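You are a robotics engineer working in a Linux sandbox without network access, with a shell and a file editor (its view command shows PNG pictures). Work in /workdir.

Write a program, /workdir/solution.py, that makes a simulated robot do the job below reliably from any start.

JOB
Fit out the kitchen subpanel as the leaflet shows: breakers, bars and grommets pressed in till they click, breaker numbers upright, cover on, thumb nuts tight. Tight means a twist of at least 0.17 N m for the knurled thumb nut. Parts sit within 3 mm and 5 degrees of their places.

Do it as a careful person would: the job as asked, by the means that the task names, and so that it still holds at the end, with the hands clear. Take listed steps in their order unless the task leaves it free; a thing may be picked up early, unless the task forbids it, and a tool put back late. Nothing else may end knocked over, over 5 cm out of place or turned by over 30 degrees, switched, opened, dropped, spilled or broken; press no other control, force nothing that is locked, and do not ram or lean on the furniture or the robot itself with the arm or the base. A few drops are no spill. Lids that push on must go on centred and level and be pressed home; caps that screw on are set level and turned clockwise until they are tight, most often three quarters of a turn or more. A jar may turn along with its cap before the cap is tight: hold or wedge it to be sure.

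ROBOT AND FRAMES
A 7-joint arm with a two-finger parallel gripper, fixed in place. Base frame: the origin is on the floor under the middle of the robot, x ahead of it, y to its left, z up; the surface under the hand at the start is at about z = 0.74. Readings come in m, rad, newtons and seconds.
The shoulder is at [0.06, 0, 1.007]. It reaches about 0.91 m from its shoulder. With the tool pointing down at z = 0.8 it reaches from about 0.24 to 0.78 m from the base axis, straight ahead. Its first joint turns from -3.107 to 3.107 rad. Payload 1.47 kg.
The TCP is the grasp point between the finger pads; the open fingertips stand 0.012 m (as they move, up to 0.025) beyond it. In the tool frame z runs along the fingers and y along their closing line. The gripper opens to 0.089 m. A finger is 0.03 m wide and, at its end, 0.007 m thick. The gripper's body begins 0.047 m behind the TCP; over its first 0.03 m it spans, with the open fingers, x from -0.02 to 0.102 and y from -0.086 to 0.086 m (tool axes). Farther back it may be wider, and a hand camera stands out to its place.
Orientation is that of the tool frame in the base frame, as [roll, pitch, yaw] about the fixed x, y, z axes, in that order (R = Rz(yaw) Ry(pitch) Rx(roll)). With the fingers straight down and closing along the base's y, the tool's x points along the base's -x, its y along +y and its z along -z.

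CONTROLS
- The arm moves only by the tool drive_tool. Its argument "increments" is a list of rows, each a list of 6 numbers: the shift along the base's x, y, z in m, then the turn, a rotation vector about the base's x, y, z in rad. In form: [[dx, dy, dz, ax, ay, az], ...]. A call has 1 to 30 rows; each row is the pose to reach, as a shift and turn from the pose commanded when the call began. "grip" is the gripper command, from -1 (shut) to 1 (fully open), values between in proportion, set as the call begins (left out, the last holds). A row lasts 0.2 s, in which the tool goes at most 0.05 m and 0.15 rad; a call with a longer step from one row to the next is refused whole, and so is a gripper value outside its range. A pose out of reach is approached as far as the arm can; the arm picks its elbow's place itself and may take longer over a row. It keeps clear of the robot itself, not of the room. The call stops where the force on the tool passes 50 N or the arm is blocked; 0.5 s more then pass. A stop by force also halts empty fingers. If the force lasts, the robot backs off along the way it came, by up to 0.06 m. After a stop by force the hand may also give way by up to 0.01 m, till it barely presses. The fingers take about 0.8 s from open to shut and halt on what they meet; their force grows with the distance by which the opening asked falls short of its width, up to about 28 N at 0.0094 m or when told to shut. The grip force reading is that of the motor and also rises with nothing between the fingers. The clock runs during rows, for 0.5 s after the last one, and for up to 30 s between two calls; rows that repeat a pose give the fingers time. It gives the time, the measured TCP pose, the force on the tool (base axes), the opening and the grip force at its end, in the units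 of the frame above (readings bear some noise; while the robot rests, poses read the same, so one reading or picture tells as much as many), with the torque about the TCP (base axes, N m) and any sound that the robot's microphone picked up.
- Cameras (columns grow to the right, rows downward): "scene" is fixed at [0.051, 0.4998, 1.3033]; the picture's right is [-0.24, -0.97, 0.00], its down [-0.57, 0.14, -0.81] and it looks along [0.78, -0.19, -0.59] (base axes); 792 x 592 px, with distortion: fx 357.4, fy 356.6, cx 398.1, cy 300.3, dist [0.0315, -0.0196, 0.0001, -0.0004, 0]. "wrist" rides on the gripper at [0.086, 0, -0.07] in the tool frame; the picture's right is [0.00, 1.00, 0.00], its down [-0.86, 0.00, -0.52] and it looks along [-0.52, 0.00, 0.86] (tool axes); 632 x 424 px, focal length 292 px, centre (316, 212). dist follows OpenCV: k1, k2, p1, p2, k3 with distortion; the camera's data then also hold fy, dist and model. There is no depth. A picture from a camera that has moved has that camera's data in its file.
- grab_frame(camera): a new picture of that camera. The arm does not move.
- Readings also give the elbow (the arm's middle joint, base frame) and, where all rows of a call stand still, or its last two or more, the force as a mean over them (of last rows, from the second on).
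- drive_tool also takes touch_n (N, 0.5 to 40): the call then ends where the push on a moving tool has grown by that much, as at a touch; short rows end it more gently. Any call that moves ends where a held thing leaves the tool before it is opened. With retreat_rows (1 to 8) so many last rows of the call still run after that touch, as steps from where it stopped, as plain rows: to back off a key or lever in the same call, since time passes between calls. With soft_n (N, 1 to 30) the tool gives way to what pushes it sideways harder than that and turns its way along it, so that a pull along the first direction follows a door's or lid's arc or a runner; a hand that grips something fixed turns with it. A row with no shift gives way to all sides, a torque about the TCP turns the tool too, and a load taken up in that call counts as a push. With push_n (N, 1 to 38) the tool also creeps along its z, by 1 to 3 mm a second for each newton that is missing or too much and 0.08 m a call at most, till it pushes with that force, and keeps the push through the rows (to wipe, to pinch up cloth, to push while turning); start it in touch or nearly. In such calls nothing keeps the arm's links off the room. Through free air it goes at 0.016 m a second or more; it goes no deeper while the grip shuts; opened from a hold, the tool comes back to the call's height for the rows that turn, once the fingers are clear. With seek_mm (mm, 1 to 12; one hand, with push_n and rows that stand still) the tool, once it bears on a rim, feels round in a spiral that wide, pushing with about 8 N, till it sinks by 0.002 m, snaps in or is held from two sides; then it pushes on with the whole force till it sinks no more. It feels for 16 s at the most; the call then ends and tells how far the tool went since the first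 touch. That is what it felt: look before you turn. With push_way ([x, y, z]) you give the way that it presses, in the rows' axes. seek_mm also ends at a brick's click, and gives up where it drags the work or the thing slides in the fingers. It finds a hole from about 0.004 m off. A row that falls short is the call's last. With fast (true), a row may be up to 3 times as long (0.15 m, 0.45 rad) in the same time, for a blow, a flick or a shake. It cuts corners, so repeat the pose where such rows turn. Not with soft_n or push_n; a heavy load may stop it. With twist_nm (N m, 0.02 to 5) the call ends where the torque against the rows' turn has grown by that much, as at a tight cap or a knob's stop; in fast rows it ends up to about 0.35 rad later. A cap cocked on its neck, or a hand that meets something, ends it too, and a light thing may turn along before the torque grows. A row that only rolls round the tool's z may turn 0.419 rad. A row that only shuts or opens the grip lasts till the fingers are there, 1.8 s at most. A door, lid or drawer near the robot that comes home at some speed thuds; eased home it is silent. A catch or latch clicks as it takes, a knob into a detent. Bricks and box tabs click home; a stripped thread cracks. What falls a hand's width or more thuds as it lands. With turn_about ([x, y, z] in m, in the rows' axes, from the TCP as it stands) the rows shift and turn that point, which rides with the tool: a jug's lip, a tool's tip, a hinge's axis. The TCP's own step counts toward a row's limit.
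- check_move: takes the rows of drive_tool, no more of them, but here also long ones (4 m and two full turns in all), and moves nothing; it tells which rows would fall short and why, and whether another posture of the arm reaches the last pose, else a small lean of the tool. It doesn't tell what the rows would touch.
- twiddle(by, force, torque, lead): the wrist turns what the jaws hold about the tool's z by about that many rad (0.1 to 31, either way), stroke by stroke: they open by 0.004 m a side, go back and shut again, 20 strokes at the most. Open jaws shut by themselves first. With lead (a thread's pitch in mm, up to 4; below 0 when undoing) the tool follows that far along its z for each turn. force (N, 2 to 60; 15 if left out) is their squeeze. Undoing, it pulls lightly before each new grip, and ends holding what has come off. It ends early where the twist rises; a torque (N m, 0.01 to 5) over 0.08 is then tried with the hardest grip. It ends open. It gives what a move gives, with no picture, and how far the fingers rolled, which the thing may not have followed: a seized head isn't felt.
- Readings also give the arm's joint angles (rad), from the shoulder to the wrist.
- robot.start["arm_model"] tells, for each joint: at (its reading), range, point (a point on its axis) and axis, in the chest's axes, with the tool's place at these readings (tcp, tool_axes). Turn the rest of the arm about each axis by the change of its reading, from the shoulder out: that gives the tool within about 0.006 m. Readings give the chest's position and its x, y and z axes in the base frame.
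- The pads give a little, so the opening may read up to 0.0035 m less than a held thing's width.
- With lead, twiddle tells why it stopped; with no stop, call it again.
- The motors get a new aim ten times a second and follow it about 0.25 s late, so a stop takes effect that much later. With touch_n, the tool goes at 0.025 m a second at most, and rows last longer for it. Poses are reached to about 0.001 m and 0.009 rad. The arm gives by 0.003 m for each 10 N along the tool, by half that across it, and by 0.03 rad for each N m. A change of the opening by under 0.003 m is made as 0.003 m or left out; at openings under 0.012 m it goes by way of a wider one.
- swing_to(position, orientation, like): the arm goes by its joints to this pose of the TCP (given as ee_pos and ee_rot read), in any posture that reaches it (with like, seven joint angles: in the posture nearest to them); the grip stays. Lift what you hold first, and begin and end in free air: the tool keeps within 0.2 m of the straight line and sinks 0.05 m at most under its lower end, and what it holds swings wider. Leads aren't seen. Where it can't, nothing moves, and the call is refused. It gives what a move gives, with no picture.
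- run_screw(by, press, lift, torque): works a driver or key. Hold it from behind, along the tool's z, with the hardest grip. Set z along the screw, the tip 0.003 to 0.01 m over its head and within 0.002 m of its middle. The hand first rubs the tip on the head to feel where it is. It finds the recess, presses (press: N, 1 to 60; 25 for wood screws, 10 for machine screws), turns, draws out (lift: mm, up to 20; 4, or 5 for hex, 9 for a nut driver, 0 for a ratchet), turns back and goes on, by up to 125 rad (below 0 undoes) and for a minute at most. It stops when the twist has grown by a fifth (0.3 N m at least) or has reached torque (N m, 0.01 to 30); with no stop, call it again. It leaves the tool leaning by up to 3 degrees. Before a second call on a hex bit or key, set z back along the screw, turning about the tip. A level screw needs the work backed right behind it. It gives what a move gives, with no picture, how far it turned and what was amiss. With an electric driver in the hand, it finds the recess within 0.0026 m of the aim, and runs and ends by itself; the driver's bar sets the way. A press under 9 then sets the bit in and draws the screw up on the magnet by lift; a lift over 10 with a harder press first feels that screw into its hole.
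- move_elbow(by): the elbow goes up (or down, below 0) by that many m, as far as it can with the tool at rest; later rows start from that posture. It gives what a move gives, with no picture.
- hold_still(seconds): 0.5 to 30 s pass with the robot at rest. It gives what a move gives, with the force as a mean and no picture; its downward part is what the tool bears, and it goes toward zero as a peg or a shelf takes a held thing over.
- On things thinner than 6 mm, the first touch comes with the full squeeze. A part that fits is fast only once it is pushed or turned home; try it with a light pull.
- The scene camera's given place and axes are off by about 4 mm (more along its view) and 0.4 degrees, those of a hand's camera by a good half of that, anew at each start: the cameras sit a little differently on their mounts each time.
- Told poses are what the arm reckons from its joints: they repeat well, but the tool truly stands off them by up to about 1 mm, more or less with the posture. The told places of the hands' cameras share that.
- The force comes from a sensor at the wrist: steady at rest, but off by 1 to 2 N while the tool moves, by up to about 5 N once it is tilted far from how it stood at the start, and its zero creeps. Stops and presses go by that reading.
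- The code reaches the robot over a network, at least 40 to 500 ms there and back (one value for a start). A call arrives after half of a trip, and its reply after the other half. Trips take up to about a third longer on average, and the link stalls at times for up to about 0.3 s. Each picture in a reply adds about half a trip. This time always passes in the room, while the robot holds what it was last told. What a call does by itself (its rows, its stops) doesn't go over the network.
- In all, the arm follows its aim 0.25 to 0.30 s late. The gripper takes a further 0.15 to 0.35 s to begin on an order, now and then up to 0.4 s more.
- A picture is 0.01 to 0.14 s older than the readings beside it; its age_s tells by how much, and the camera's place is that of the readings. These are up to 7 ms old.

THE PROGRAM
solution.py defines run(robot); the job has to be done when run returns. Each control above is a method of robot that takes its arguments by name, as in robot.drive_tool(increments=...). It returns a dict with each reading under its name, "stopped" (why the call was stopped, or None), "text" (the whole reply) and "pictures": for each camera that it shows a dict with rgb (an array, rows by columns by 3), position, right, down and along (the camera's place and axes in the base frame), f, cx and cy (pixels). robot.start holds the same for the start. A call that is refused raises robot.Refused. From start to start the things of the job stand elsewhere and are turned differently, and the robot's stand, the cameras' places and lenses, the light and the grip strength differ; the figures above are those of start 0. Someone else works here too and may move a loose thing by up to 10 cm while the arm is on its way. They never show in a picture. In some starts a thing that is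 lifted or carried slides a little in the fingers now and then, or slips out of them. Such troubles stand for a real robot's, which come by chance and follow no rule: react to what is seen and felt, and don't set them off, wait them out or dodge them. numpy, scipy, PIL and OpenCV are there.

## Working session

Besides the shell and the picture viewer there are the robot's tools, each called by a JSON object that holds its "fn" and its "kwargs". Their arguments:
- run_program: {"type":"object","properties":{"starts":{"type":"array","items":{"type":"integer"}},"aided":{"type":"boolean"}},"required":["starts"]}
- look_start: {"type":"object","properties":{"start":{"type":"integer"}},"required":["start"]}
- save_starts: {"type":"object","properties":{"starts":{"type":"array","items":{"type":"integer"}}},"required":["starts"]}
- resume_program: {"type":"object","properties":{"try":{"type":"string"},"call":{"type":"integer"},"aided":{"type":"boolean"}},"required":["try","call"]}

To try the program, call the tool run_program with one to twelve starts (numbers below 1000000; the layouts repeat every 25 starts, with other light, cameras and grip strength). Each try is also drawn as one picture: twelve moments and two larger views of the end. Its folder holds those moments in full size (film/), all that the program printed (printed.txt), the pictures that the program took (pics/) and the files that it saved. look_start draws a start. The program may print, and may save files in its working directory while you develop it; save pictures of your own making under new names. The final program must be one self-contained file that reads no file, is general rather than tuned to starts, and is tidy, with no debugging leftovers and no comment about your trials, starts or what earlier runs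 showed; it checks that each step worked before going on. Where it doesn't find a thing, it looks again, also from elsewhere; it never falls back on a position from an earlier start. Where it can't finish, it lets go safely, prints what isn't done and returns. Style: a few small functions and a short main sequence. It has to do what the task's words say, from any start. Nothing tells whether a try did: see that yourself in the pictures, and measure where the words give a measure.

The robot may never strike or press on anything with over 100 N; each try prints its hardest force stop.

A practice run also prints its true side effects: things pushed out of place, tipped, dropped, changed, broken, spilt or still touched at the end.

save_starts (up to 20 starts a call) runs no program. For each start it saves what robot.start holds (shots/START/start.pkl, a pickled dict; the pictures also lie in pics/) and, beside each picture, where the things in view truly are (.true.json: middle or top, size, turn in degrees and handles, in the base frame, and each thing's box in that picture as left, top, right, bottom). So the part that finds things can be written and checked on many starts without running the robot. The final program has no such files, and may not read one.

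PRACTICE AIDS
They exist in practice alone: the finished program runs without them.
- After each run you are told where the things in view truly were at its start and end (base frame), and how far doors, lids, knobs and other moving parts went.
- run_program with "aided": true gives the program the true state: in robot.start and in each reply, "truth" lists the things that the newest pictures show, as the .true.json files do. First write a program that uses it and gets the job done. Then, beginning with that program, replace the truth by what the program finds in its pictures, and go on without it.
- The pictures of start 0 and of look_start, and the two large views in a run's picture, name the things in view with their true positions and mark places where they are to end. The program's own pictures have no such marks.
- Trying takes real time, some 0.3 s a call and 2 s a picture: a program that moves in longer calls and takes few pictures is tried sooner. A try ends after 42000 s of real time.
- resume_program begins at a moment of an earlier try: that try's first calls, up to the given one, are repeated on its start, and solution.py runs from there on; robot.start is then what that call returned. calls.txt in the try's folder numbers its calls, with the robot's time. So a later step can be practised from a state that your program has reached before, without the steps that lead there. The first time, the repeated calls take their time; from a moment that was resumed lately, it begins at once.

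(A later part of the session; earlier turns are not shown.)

```bash
cd /workdir && cat p6_job.py p7_main.py; echo ------; cat es.py; echo -----; cat dl.py; echo ----; cat dev.py; echo ----; cat x_box.py; echo; echo ----; cat ed.py
```

```text
# ---------------------------------------------------------------- handling parts

TIGHT, PITCH = 0.24, 1 * MM
# Shifts (x, y) to try, one after the other, when a part lands on the rim of its place.
NUDGES = MM * np.array([(0, 0), (0.7, 0), (-0.7, 0), (1.4, 0), (-1.4, 0), (0.3, 0.9), (-0.3, -0.9),
                        (1, -0.9), (-1, 0.9), (2.2, 0), (-2.2, 0), (0, 1.8), (0, -1.8),
                        (1.2, 1.8), (-1.2, -1.8), (-1.2, 1.8), (1.2, -1.8), (0, 3), (0, -3)])


def sight(bench, part):
    """Fixes the part's pose from close by. The cover is sought widely, as its long edges also fit when it has slid."""
    view, others, shape = bench.snap(), bench.things(part), part.shape
    score, frame = confirm([view], shape, part.frame, others, floating(MM, 0.03) if part.astray else sliding())
    score += 0.1 if part.astray else 0.03
    if shape is COVER or not part.astray:
        fresh = recognise(view, shape, bench.level(part, part.middle), 0.115 if shape is COVER else 0.015, others)
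        if fresh[0] > score:
            (score, frame), part.astray = fresh, False
    if score < FAINT:
        part.lost = True
        raise Trouble("it is not where it was")
    part.frame = fit([view], shape, frame, floating(2 * MM, 0.02), others)[1] if shape is COVER else frame


def approach(bench, move, planner):
    """Brings the open hand over the part, looks, and gives the move to make from there."""
    for _ in range(3):
        bench.travel(move.start)
        bench.arm.jaws(WIDEST)
        sight(bench, move.part)
        move = planner(bench, move.part)
        if not move:
            raise Trouble("there is no room for the fingers")
        if np.abs(move.start - bench.arm.joints).max() < 0.15:
            return move
    bench.travel(move.start)
    return move


def grasp(bench, move):
    """Goes down and shuts the fingers on the part."""
    arm, part = bench.arm, move.part
    opening = grip_value(move.width + move.slack)
    left = arm.lower(part.frame @ move.grip, 6, up=part.frame[:3, :3] @ move.up, grip=opening)
    if left > (6 if part.astray else 3) * MM:
        part.lost = True
        raise Trouble("something is in the way of the fingers")
    arm.jaws(0)
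    least = 0.8 * move.width - 2 * MM if move.final else min(move.width - 5 * MM, 9 * MM)
    if not arm.holding or not least < arm.opening < move.width + SLACK * (1 if part.astray else 0.4):
        part.lost = True
        raise Trouble("the grip missed")


def pick(bench, move):
    """Grips the part and lifts it; carefully, if it lies where it may be caught."""
    arm, part = bench.arm, move.part
    grasp(bench, move)
    if arm.rise(HOVER + 0.01, **({"touch_n": 18} if part.astray else {})) and arm.holding:
        arm.lower(part.frame @ move.grip, 3)
        part.lost = True
        raise Trouble("it is caught")
    bench.held, bench.grip, arm.sounds = part, move.grip, ""
    bench.check_hold()


def gauge(bench):
    """Fixes how the part sits in the fingers, and gives the view."""
    view, shape = bench.snap(), bench.held.shape
    tool = view.told @ inverse(CAMERA)
    frame, axes = tool @ inverse(bench.grip), np.kron(np.eye(2), tool[:3, :3])
    if shape is NUT:
        axes *= [1, 1, 0.3, 0, 0, 0]
    firm = fit([view], shape, frame, axes * [1.2 * MM, 0.5 * MM, 0.6 * MM, 0.003, 0.012, 0.005])
    score, slid = fit([view], shape, frame, axes * [3 * MM, 0.5 * MM, 4 * MM, 0.003, 0.09, 0.005])
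    bench.grip = inverse(best_of([firm, (score - 0.04, slid)])[1]) @ tool
    return view


def carry(bench, move):
    """Takes the part over its goal, and gives the view from there."""
    bench.travel(move.end)
    bench.arm.follow([bench.arm.aim])
    bench.check_hold()
    return gauge(bench)


def let_go(bench, frame, slack):
    """Opens the fingers on a part that rests at the frame, and draws them clear."""
    bench.held.frame, bench.held.astray, bench.held = frame, False, None
    bench.arm.jaws(bench.arm.opening + slack)
    bench.arm.rise(HOVER)


def set_down(bench, frame):
    """Stands the held part on the bench. Unless it meets the bench as expected, it has to be found anew."""
    part = bench.held
    left = bench.arm.lower(moved(frame @ bench.grip, -10 * MM * Z), 3, 16 * MM)
    bench.check_hold()
    part.lost = part.astray or abs(left - 10 * MM) > 4 * MM
    let_go(bench, frame, SLACK)


def enter(bench, seat):
    """Lowers the held part into its place, feeling round if it lands on the rim and pushing on if it
    rubs part way in. Gives the tool's pose for the seat."""
    arm, part = bench.arm, bench.held
    pace = MM if part.shape is COVER else 2 * MM
    for x, y in NUDGES:
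        goal = seat @ pose((x, y, 0)) @ bench.grip
        left = arm.lower(moved(goal, -2 * MM * Z), 3, part.entry + 8 * MM, pace) - 2 * MM
        if part.depth <= left < part.entry - 2 * MM and part.shape is not COVER:
            left = arm.lower(moved(goal, -4 * MM * Z), 9, part.entry + 8 * MM, pace) - 4 * MM
        bench.check_hold()
        if arm.opening < 0.8 * part.width - 2 * MM:
            raise Trouble("it has slid in the fingers")
        if left < part.depth:
            return goal
        arm.rise(4 * MM)
    raise Trouble("it does not go into its place")


def press_home(arm):
    """Pushes down till the part clicks, aiming a little inward since the arm springs outward."""
    inward = np.r_[(arm.points[0] - arm.tool[:3, 3])[:2], 0]
    stroke = 0.036 * (0.15 * inward / norm(inward) - Z)
    for force in (22, 32, 40):
        if "snap" not in arm.sounds:
            arm.follow(steps(arm.aim, moved(arm.aim, stroke), 1.5 * MM), touch_n=force)
    if "snap" not in arm.sounds:
        raise Trouble("it did not click")


def tighten(bench, goal):
    """Screws the held nut down its stud, with the hand set true over it after every two turns."""
    arm = bench.arm
    height = arm.lower(moved(goal, -2 * MM * Z), 6, 0.03, MM) - 2 * MM
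    for _ in range(8):
        reply = arm.call("twiddle", by=4 * np.pi, force=20, torque=TIGHT, lead=PITCH / MM)
        arm.aim = arm.tool
        height -= PITCH * float(reply.get("fingers rolled", 0)) / (2 * np.pi)
        if "twist" in (reply["stopped"] or "") and height < 5 * MM:
            return
        if arm.holding:
            arm.jaws(arm.opening + SLACK)
        roll = offset(goal, arm.tool)[5]
        arm.follow([moved(goal, max(height, 0) * Z, roll * Z)] * 2)
    raise Trouble("it does not come tight")


def insert(bench, move, view):
    """Fits the held part, going by where the view shows the panel, and lets go of it."""
    arm, part = bench.arm, bench.held
    others = bench.things()[1:] + [(part.shape, arm.tool @ inverse(bench.grip))]
    _, panel = fit([view], PANEL, bench.panel, np.diag([0.7 * MM, 0.7 * MM, 0.4 * MM, 0.001, 0.001, 0.002]), others)
    seat = panel @ inverse(bench.panel) @ move.goal
    if part.shape is NUT:
        tighten(bench, enter(bench, seat))
    elif part.shape is COVER:
        goal = enter(bench, seat)
        arm.lower(moved(goal, -6 * MM * Z), 10, 0.03, MM)
    else:
        enter(bench, seat)
        press_home(arm)
    let_go(bench, move.goal, 7 * MM)
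    part.fitted = True


def back_off(bench, move):
    """Draws the hand clear after a failed move, and puts back what it still holds."""
    arm = bench.arm
    if not bench.held and arm.opening > 5 * MM and move.part.lost:
        arm.jaws(arm.opening + move.slack)
    arm.rise(HOVER)
    if bench.held:
        bench.check_hold()
        bench.travel(move.start)
        set_down(bench, move.part.frame)


def handle(bench, move):
    """Takes a part and fits it or sets it down. Should the part need another move, that will differ."""
    bench.shunned += [move.start, move.end]
    try:
        pick(bench, move)
        view = carry(bench, move)
        if move.final:
            insert(bench, move, view)
        else:
            set_down(bench, move.goal)
    except Trouble:
        back_off(bench, move)
        raise


def fit_in_place(bench, move):
    """Grips a lodged part and fits it without lifting it, as it may already have caught."""
    try:
        bench.travel(move.start)
        view = bench.snap()
        grasp(bench, move)
        bench.held, bench.grip = move.part, move.grip
        insert(bench, move, view)
    except Trouble:
        bench.held, move.part.lost = None, True
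        back_off(bench, move)
        raise


def push(bench, part, start, tool, stroke):
    """Slides the part along with the shut fingers."""
    arm = bench.arm
    arm.jaws(0)
    bench.travel(start)
    part.lost = True
    bench.shunned.append(start)
    if arm.lower(tool, 4) < 3 * MM:
        arm.follow(steps(tool, moved(tool, stroke), 8 * MM), touch_n=10)
    arm.rise(HOVER)


def advance(bench, part):
    """Does one thing that brings the part nearer to being fitted."""
    if part.lodged:
        fit_in_place(bench, plan_in_place(bench, part))
    elif move := plan(bench, part):
        handle(bench, approach(bench, move, plan))
    elif stroke := plan_push(bench, part):
        push(bench, part, *stroke)
    else:
        handle(bench, approach(bench, plan_room(bench, part), plan_shift))


def install(bench, part):
    """Works on the part till it is fitted, or till so many tries in a row have failed that more will not help."""
    bench.shunned, failures = [], 0
    for _ in range(25):
        try:
            if part.lost or failures:
                bench.find(part, SEEN if failures < 2 else FAINT)
            advance(bench, part)
            failures = 0
        except Trouble as trouble:
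            print(f"{part.name}: {trouble}")
            failures += 1
        if part.fitted:
            return bench.record_panel()
        if bench.held or failures == 8:
            break
    raise Trouble(f"the {part.name} could not be fitted")


def withdraw(bench):
    """Rests what is still in the fingers on whatever lies under it, and lifts the empty hand away."""
    if bench.held:
        bench.arm.lower(moved(bench.arm.aim, -0.3 * Z), 3)
        let_go(bench, bench.arm.tool @ inverse(bench.grip), SLACK)
    bench.arm.rise(0.03)


def run(robot):
    bench = Bench(robot)
    try:
        bench.get_bearings()
        for part in bench.parts:
            install(bench, part)
    except Trouble as trouble:
        print(f"Stopping: {trouble}. Not done: {', '.join(part.name for part in bench.loose_parts()) or 'nothing'}.")
        with contextlib.suppress(Trouble):
            withdraw(bench)
------
from dl import *
def grain(view, points, others):
    """How strongly, and which way (as a doubled angle), edges run at a level grid of points."""
    pixels = view.project(points)
    image = cv2.GaussianBlur(np.log(sample(cv2.GaussianBlur(view.rgb,(0,0),0.5), pixels).mean(2) + 25), (0, 0), 0.7)
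    slope = np.gradient(image, axis=0) + 1j * np.gradient(image, axis=1)
    field = slope ** 2 / (np.abs(slope) ** 2 + EPS ** 2) * view.shown(points.reshape(-1, 3), others).reshape(image.shape)
    return cv2.GaussianBlur(np.float32(np.dstack([field.real, field.imag])), (0, 0), BLUR)
EPS=.02; BLUR=1.2
def attitudes(shape,panel):
    """Poses with one of the shape's axes level."""
    hinges=[np.eye(4)] if shape.size>.06 else [np.eye(4),pose(turn=Z*np.pi/2),pose(turn=Y*np.pi/2)]
    out=[]
    for h in hinges:
        for yaw,roll in grid(np.radians(np.arange(0,180,9 if shape.size>.06 else 15)),np.radians(np.arange(0,360 if shape.size>.06 else 180,15))):
            out.append(pose(turn=panel[:3,:3])@pose(turn=Z*yaw)@pose(turn=X*roll)@h)
    return out
def guesses_by_edges(views, shape, place, others, solids, panel, count=40):
    step,slack,half=MM,26,int(shape.size/2/MM*1.3)
    axis=np.arange(-half-slack,half+slack+1)*step
    plane=place+grid(axis,axis,[0]).reshape(len(axis),-1,3)
    fields=[grain(v,plane,()) for v in views]
    found=[]; lifts=np.arange(-8,26,3)*MM; n=2*slack+1
    for R in attitudes(shape,panel):
        frame=pose(place)@R@pose(-shape.middle); total=np.zeros((len(lifts),n,n),np.float32); cnt=20
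        for v,field in zip(views,fields):
            pts,pix,nor=visible_edges(v,shape,frame,())
            if len(pts)<12: continue
            a=v.onto(pts,place[2]); t=v.onto(v.eye+v.rays(pix+nor[:,::-1]*[1,-1]),place[2])-a; t=t[:,0]+1j*t[:,1]; w=-(t/abs(t))**2
            ij=np.clip(np.rint((a-place)[:,:2]/step).astype(int)+half,0,2*half); tpl=np.zeros((2*half+1,2*half+1,2),np.float32)
            np.add.at(tpl,tuple(ij.T),np.c_[w.real,w.imag]); sc=cv2.matchTemplate(field,tpl,cv2.TM_CCORR); cnt+=len(pts)
            par=(place-v.eye)[:2]/(v.eye[2]-place[2])/step
            for k,dz in enumerate(lifts):
                total[k]+=cv2.warpAffine(sc,np.array([[1,0,-par[1]*dz],[0,1,-par[0]*dz]]),(n,n))
        total/=cnt; tops=[]
        flat=total.reshape(len(lifts),-1); best=flat.argmax(1)
        for k,j in enumerate(best): found.append((flat[k,j],moved(frame,[(j//n-slack)*step,(j%n-slack)*step,lifts[k]])))
    found.sort(key=lambda x:-x[0]); found=found[:1500]
    gaps=clearance(shape,np.array([f for _,f in found]),solids).min(0)
    keep=[]
    for (s,f),g in zip(found,gaps):
        if -3.5*MM<g<3*MM and all(norm(offset(f@pose(shape.middle),o@pose(shape.middle))*np.repeat([1,.02],3))>5*MM for _,o in keep): keep.append((s,f))
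        if len(keep)==count: break
    return keep
if __name__=='__main__':
  for k in (BARS+GROM)[int(sys.argv[1])::2] if len(sys.argv)<3 else map(int,sys.argv[2:]):
    b,p,v,close,T,_=case(k); sh=p.shape; others=b.things(p); solids=others+[(BENCH_TOP,b.panel)]; t0=time.time()
    place=np.array(T['centre'])+np.r_[np.random.default_rng(k).uniform(-.012,.012,2),0]; place[2]=b.panel[2,3]+.032
    views=[v]+close; G=guesses_by_edges(views,sh,place,others,solids,b.panel); t1=time.time()
    R=[]
    for s,f in G:
        e,f=fit(views,sh,f,floating(1.5*MM,.07),others); gap=abs(clearance(sh,f[None],solids).min()); R.append((e-15*max(gap-1.5*MM,0),f,s))
    first=next((j for j,(s,f) in enumerate(G) if norm(apply(f,sh.middle[None])[0]-T['centre'])<4*MM),None)
    R.sort(key=lambda x:-x[0])
    print(k,p.name,f'{t1-t0:.0f}s first',first,'top',f'{G[0][0]:.2f}',err(p,G[0][1],T),'fit',[(round(float(e),2),round(float(s),2),err(p,f,T)) for e,f,s in R[:3]],flush=True)
-----
from lib import *
D=pickle.load(open('drops.pkl','rb'))
def case(k):
    c=D[k]; s=int(c['d'][-3:]); b=Bench(Fake(start_of(s))); b.panel,b.mount,b.leaflet,fr=c['state']; i=c['i']
    for j,(q,f) in enumerate(zip(b.parts,fr)):
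        q.frame=f; q.lost=f is None or j==i or j in c['failed']; q.fitted=j<i and j not in c['failed']
    ids=c['pics'][:2]; V,_=run_views(c['d'],b.mount,ids+[c['cmp'],c['rec']]); v=V[c['cmp']]; v.compare(V[c['rec']],b.panel[2,3]+.03)
    return b,b.parts[i],v,[V[n] for n in ids],c['T'],V[c['rec']]
def err(p,f,T):
    if f is None: return 'none'
    m=apply(f,p.shape.middle[None])[0]; return f"{norm(m-T['centre'])*1e3:.0f}mm/{abs(np.degrees(np.arccos(f[2,2]))-T['tilt']):.0f}d"
OK=[k for k,c in enumerate(D) if c['T'] and c['cmp'] and k!=40]
BARS=[k for k in OK if D[k]['i']<7]; GROM=[k for k in OK if D[k]['i']>=7]
----


# ---- DEV ONLY
import pickle, time as _time
KN={'stopped','text','clock','ee_pos','ee_rot','force','moment','width','finger_force','joint angles','elbow',"joints allow a turn about the tool's z of",'chest position','chest axes','truth','pictures','taken','stops so far','mean force'}
LOG=[]; LINES=[]; KEYS=set()
def dlog(*a):
    LINES.append(' '.join(str(x) for x in a))
class Spy:
    def __init__(s,r): s.r=r; s.start=r.start; s.Refused=r.Refused; s.n=0; s.last=r.start
    def __getattr__(s,name):
        def call(**k):
            s.n+=1
            a={x:(np.round(np.array(y[-1])*1e3,1).tolist(),len(y)) if x=='increments' else np.round(y,2).tolist() for x,y in k.items() if x not in('orientation','position','camera')}
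            try: R=getattr(s.r,name)(**k)
            except s.Refused as e: dlog(s.n,name,a,k.get('position'),'REFUSED',e); raise
            if name=='grab_frame':
                dlog(s.n,'pic'); LOG.append(('pic',s.n,{x:y for x,y in R['pictures'][k['camera']].items() if x!='rgb'},{x:s.last[x] for x in('ee_pos','ee_rot','width')},R.get('truth')))
            else:
                s.last=R; ex=[l for l in R['text'].split('\n') if l.split(':')[0] not in KN and l.strip() and l!=R['stopped']]
                dq=round(float(np.abs(np.array(R['joint angles'])-k['like']).max()),2) if 'like' in k else ''
                dlog(s.n,name,a,'t',R['clock'],R['ee_pos'],'F',R['force'],'M',R['moment'],'w',R['width'],R['finger_force'],dq,R['stopped'] or '',[e for e in ex if not e.startswith('stopped in')] or '')
            return R
        return call
def _trace(cls,name,show):
    f=cls[name] if isinstance(cls,dict) else getattr(cls,name)
    def g(*a,**k):
        t=_time.process_time(); r=f(*a,**k); x=show(a,r)
        if x: dlog(f'   [{name} {_time.process_time()-t:.1f}s]',x)
        return r
    cls.__setitem__(name,g) if isinstance(cls,dict) else setattr(cls,name,g)
def _fr(f): return None if f is None else ((f[:3,3]*1e3).round(1).tolist(),Rotation.from_matrix(f[:3,:3]).as_euler('zxy',degrees=True).round(1).tolist())
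_trace(Bench,'search',lambda a,r:(a[1].name,_fr(None if a[1].lost else inverse(a[0].panel)@a[1].frame)))
_trace(globals(),'calibrate',lambda a,r:(_fr(r[0]),(offset(np.eye(4),r[1])*1e3).round(2).tolist()))
_trace(globals(),'recognise',lambda a,r:f'{r[0]:.2f}' if r[0]>.4 else '')
_trace(Arm,'route',lambda a,r:'detour' if len(r)>1 else '')
def _finish():
    open('log.txt','w').write('\n'.join(LINES)+'\n'); pickle.dump(LOG,open('log.pkl','wb'))
_trace(globals(),'sight',lambda a,r:(a[1].name,_fr(inverse(a[0].panel)@a[1].frame)))
def _state(b,tag='state'): LOG.append((tag,b.panel,b.mount,b.leaflet,[p.frame for p in b.parts],b.robot.n,b.held and b.parts.index(b.held),b.grip))
_trace(globals(),'gauge',lambda a,r:_state(a[0],'gauge'))
_trace(globals(),'pick',lambda a,r:_state(a[0],'pick'))
_trace(Bench,'search_astray',lambda a,r:not a[1].lost and (a[1].name,a[2].compared,a[1].astray,_fr(inverse(a[0].panel)@a[1].frame)))
_trace(globals(),'recognise_astray',lambda a,r:len(a[0])>1 and f'{r[0]:.2f}')
_trace(Bench,'search_seat',lambda a,r:(_state(a[0],'seat'),r,r and _fr(inverse(a[0].panel@a[1].seat)@a[1].frame))[1:])
_trace(Bench,'compare_panel',lambda a,r:_state(a[0],'compare'))
_trace(Bench,'record_panel',lambda a,r:_state(a[0],'record'))
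def _before(name,show):
    f=globals()[name]
    def g(*a,**k):
        dlog(*show(*a)); return f(*a,**k)
    globals()[name]=g
_before('handle',lambda b,m:('MOVE',m.part.name,round(m.width*1e3),round(m.cost,1),m.final,'tilt',round(np.degrees(np.arcsin((m.part.frame@m.grip)[2,0]))),'astray'*int(m.part.astray)))
_before('fit_in_place',lambda b,m:('MOVE in place',m.part.name))
_before('push',lambda b,p,s,t,k:('PUSH',p.name,k.round(3)))
_before('let_go',lambda b,f,s:('   seated' if s<SLACK else '   down',(offset(f@b.grip,b.arm.tool)*1e3).round(1)))
_lower=Arm.lower
def _low(s,*a,**k):
    r=_lower(s,*a,**k); dlog('   left',round(r*1e3,1)); return r
Arm.lower=_low
_print=print
def print(*a):
    dlog("TROUBLE"," ".join(map(str,a)).replace(":","",1))
    if "enough" not in str(a[0]): _print(*a)
_gauge=gauge
def gauge(b):
    g=b.grip; v=_gauge(b); dlog('   gauge',(offset(inverse(g),inverse(b.grip))*1e3).round(1)); return v
----
def run(robot):
    b=Bench(Spy(robot)); rng=np.random.default_rng(int(abs(robot.start['pictures']['wrist']['rgb'].astype(int).sum()))%100000)
    todo=[5,6,7,8]; real=carry; calls={}
    def staged(bench,move):
        i=bench.parts.index(move.part)
        if i in todo and move.final:
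            arm=bench.arm; todo.remove(i); bench.travel(move.end)
            d=np.r_[rng.uniform(-.045,.045),rng.uniform(-.012,.028) if i<7 else rng.uniform(.012,.06),0]
            j,good=arm.solve(np.array([moved(arm.tool,bench.panel[:3,:3]@d,Z*rng.normal()*.25)]),arm.joints[None])
            if good[0]: bench.travel(j[0])
            arm.jaws(arm.opening+12*MM); dlog('DROP',move.part.name,'box'); _print('DROP',move.part.name); calls[move.part]=0; bench.check_hold()
        return real(bench,move)
    globals()['carry']=staged; rf=Bench.find
    def find(s,p,least):
        calls[p]=calls.get(p,0)+1
        if calls[p]>5: raise Trouble('enough')
        rf(s,p,least)
    Bench.find=find
    _trace(globals(),'plan_fishing',lambda a,r:('FISH',a[2],r and (round(r.width*1e3),round(r.cost,1))))
    try:
        b.get_bearings(); _state(b)
        for p in b.parts[:9]:
            try: install(b,p)
            except Trouble as t: print(t)
            _finish()
            if b.held: break
        print('NOT DONE',[p.name for p in b.parts[:9] if not p.fitted])
    finally:
        _finish()

----
def sub(f,a,b):
    s=open(f).read(); assert s.count(a)==1,(f,a,s.count(a)); open(f,'w').write(s.replace(a,b))
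def between(f,a,b,new):
    s=open(f).read(); i=s.index(a); j=s.index(b,i+1) if b else len(s); open(f,'w').write(s[:i]+new+s[j:])
```

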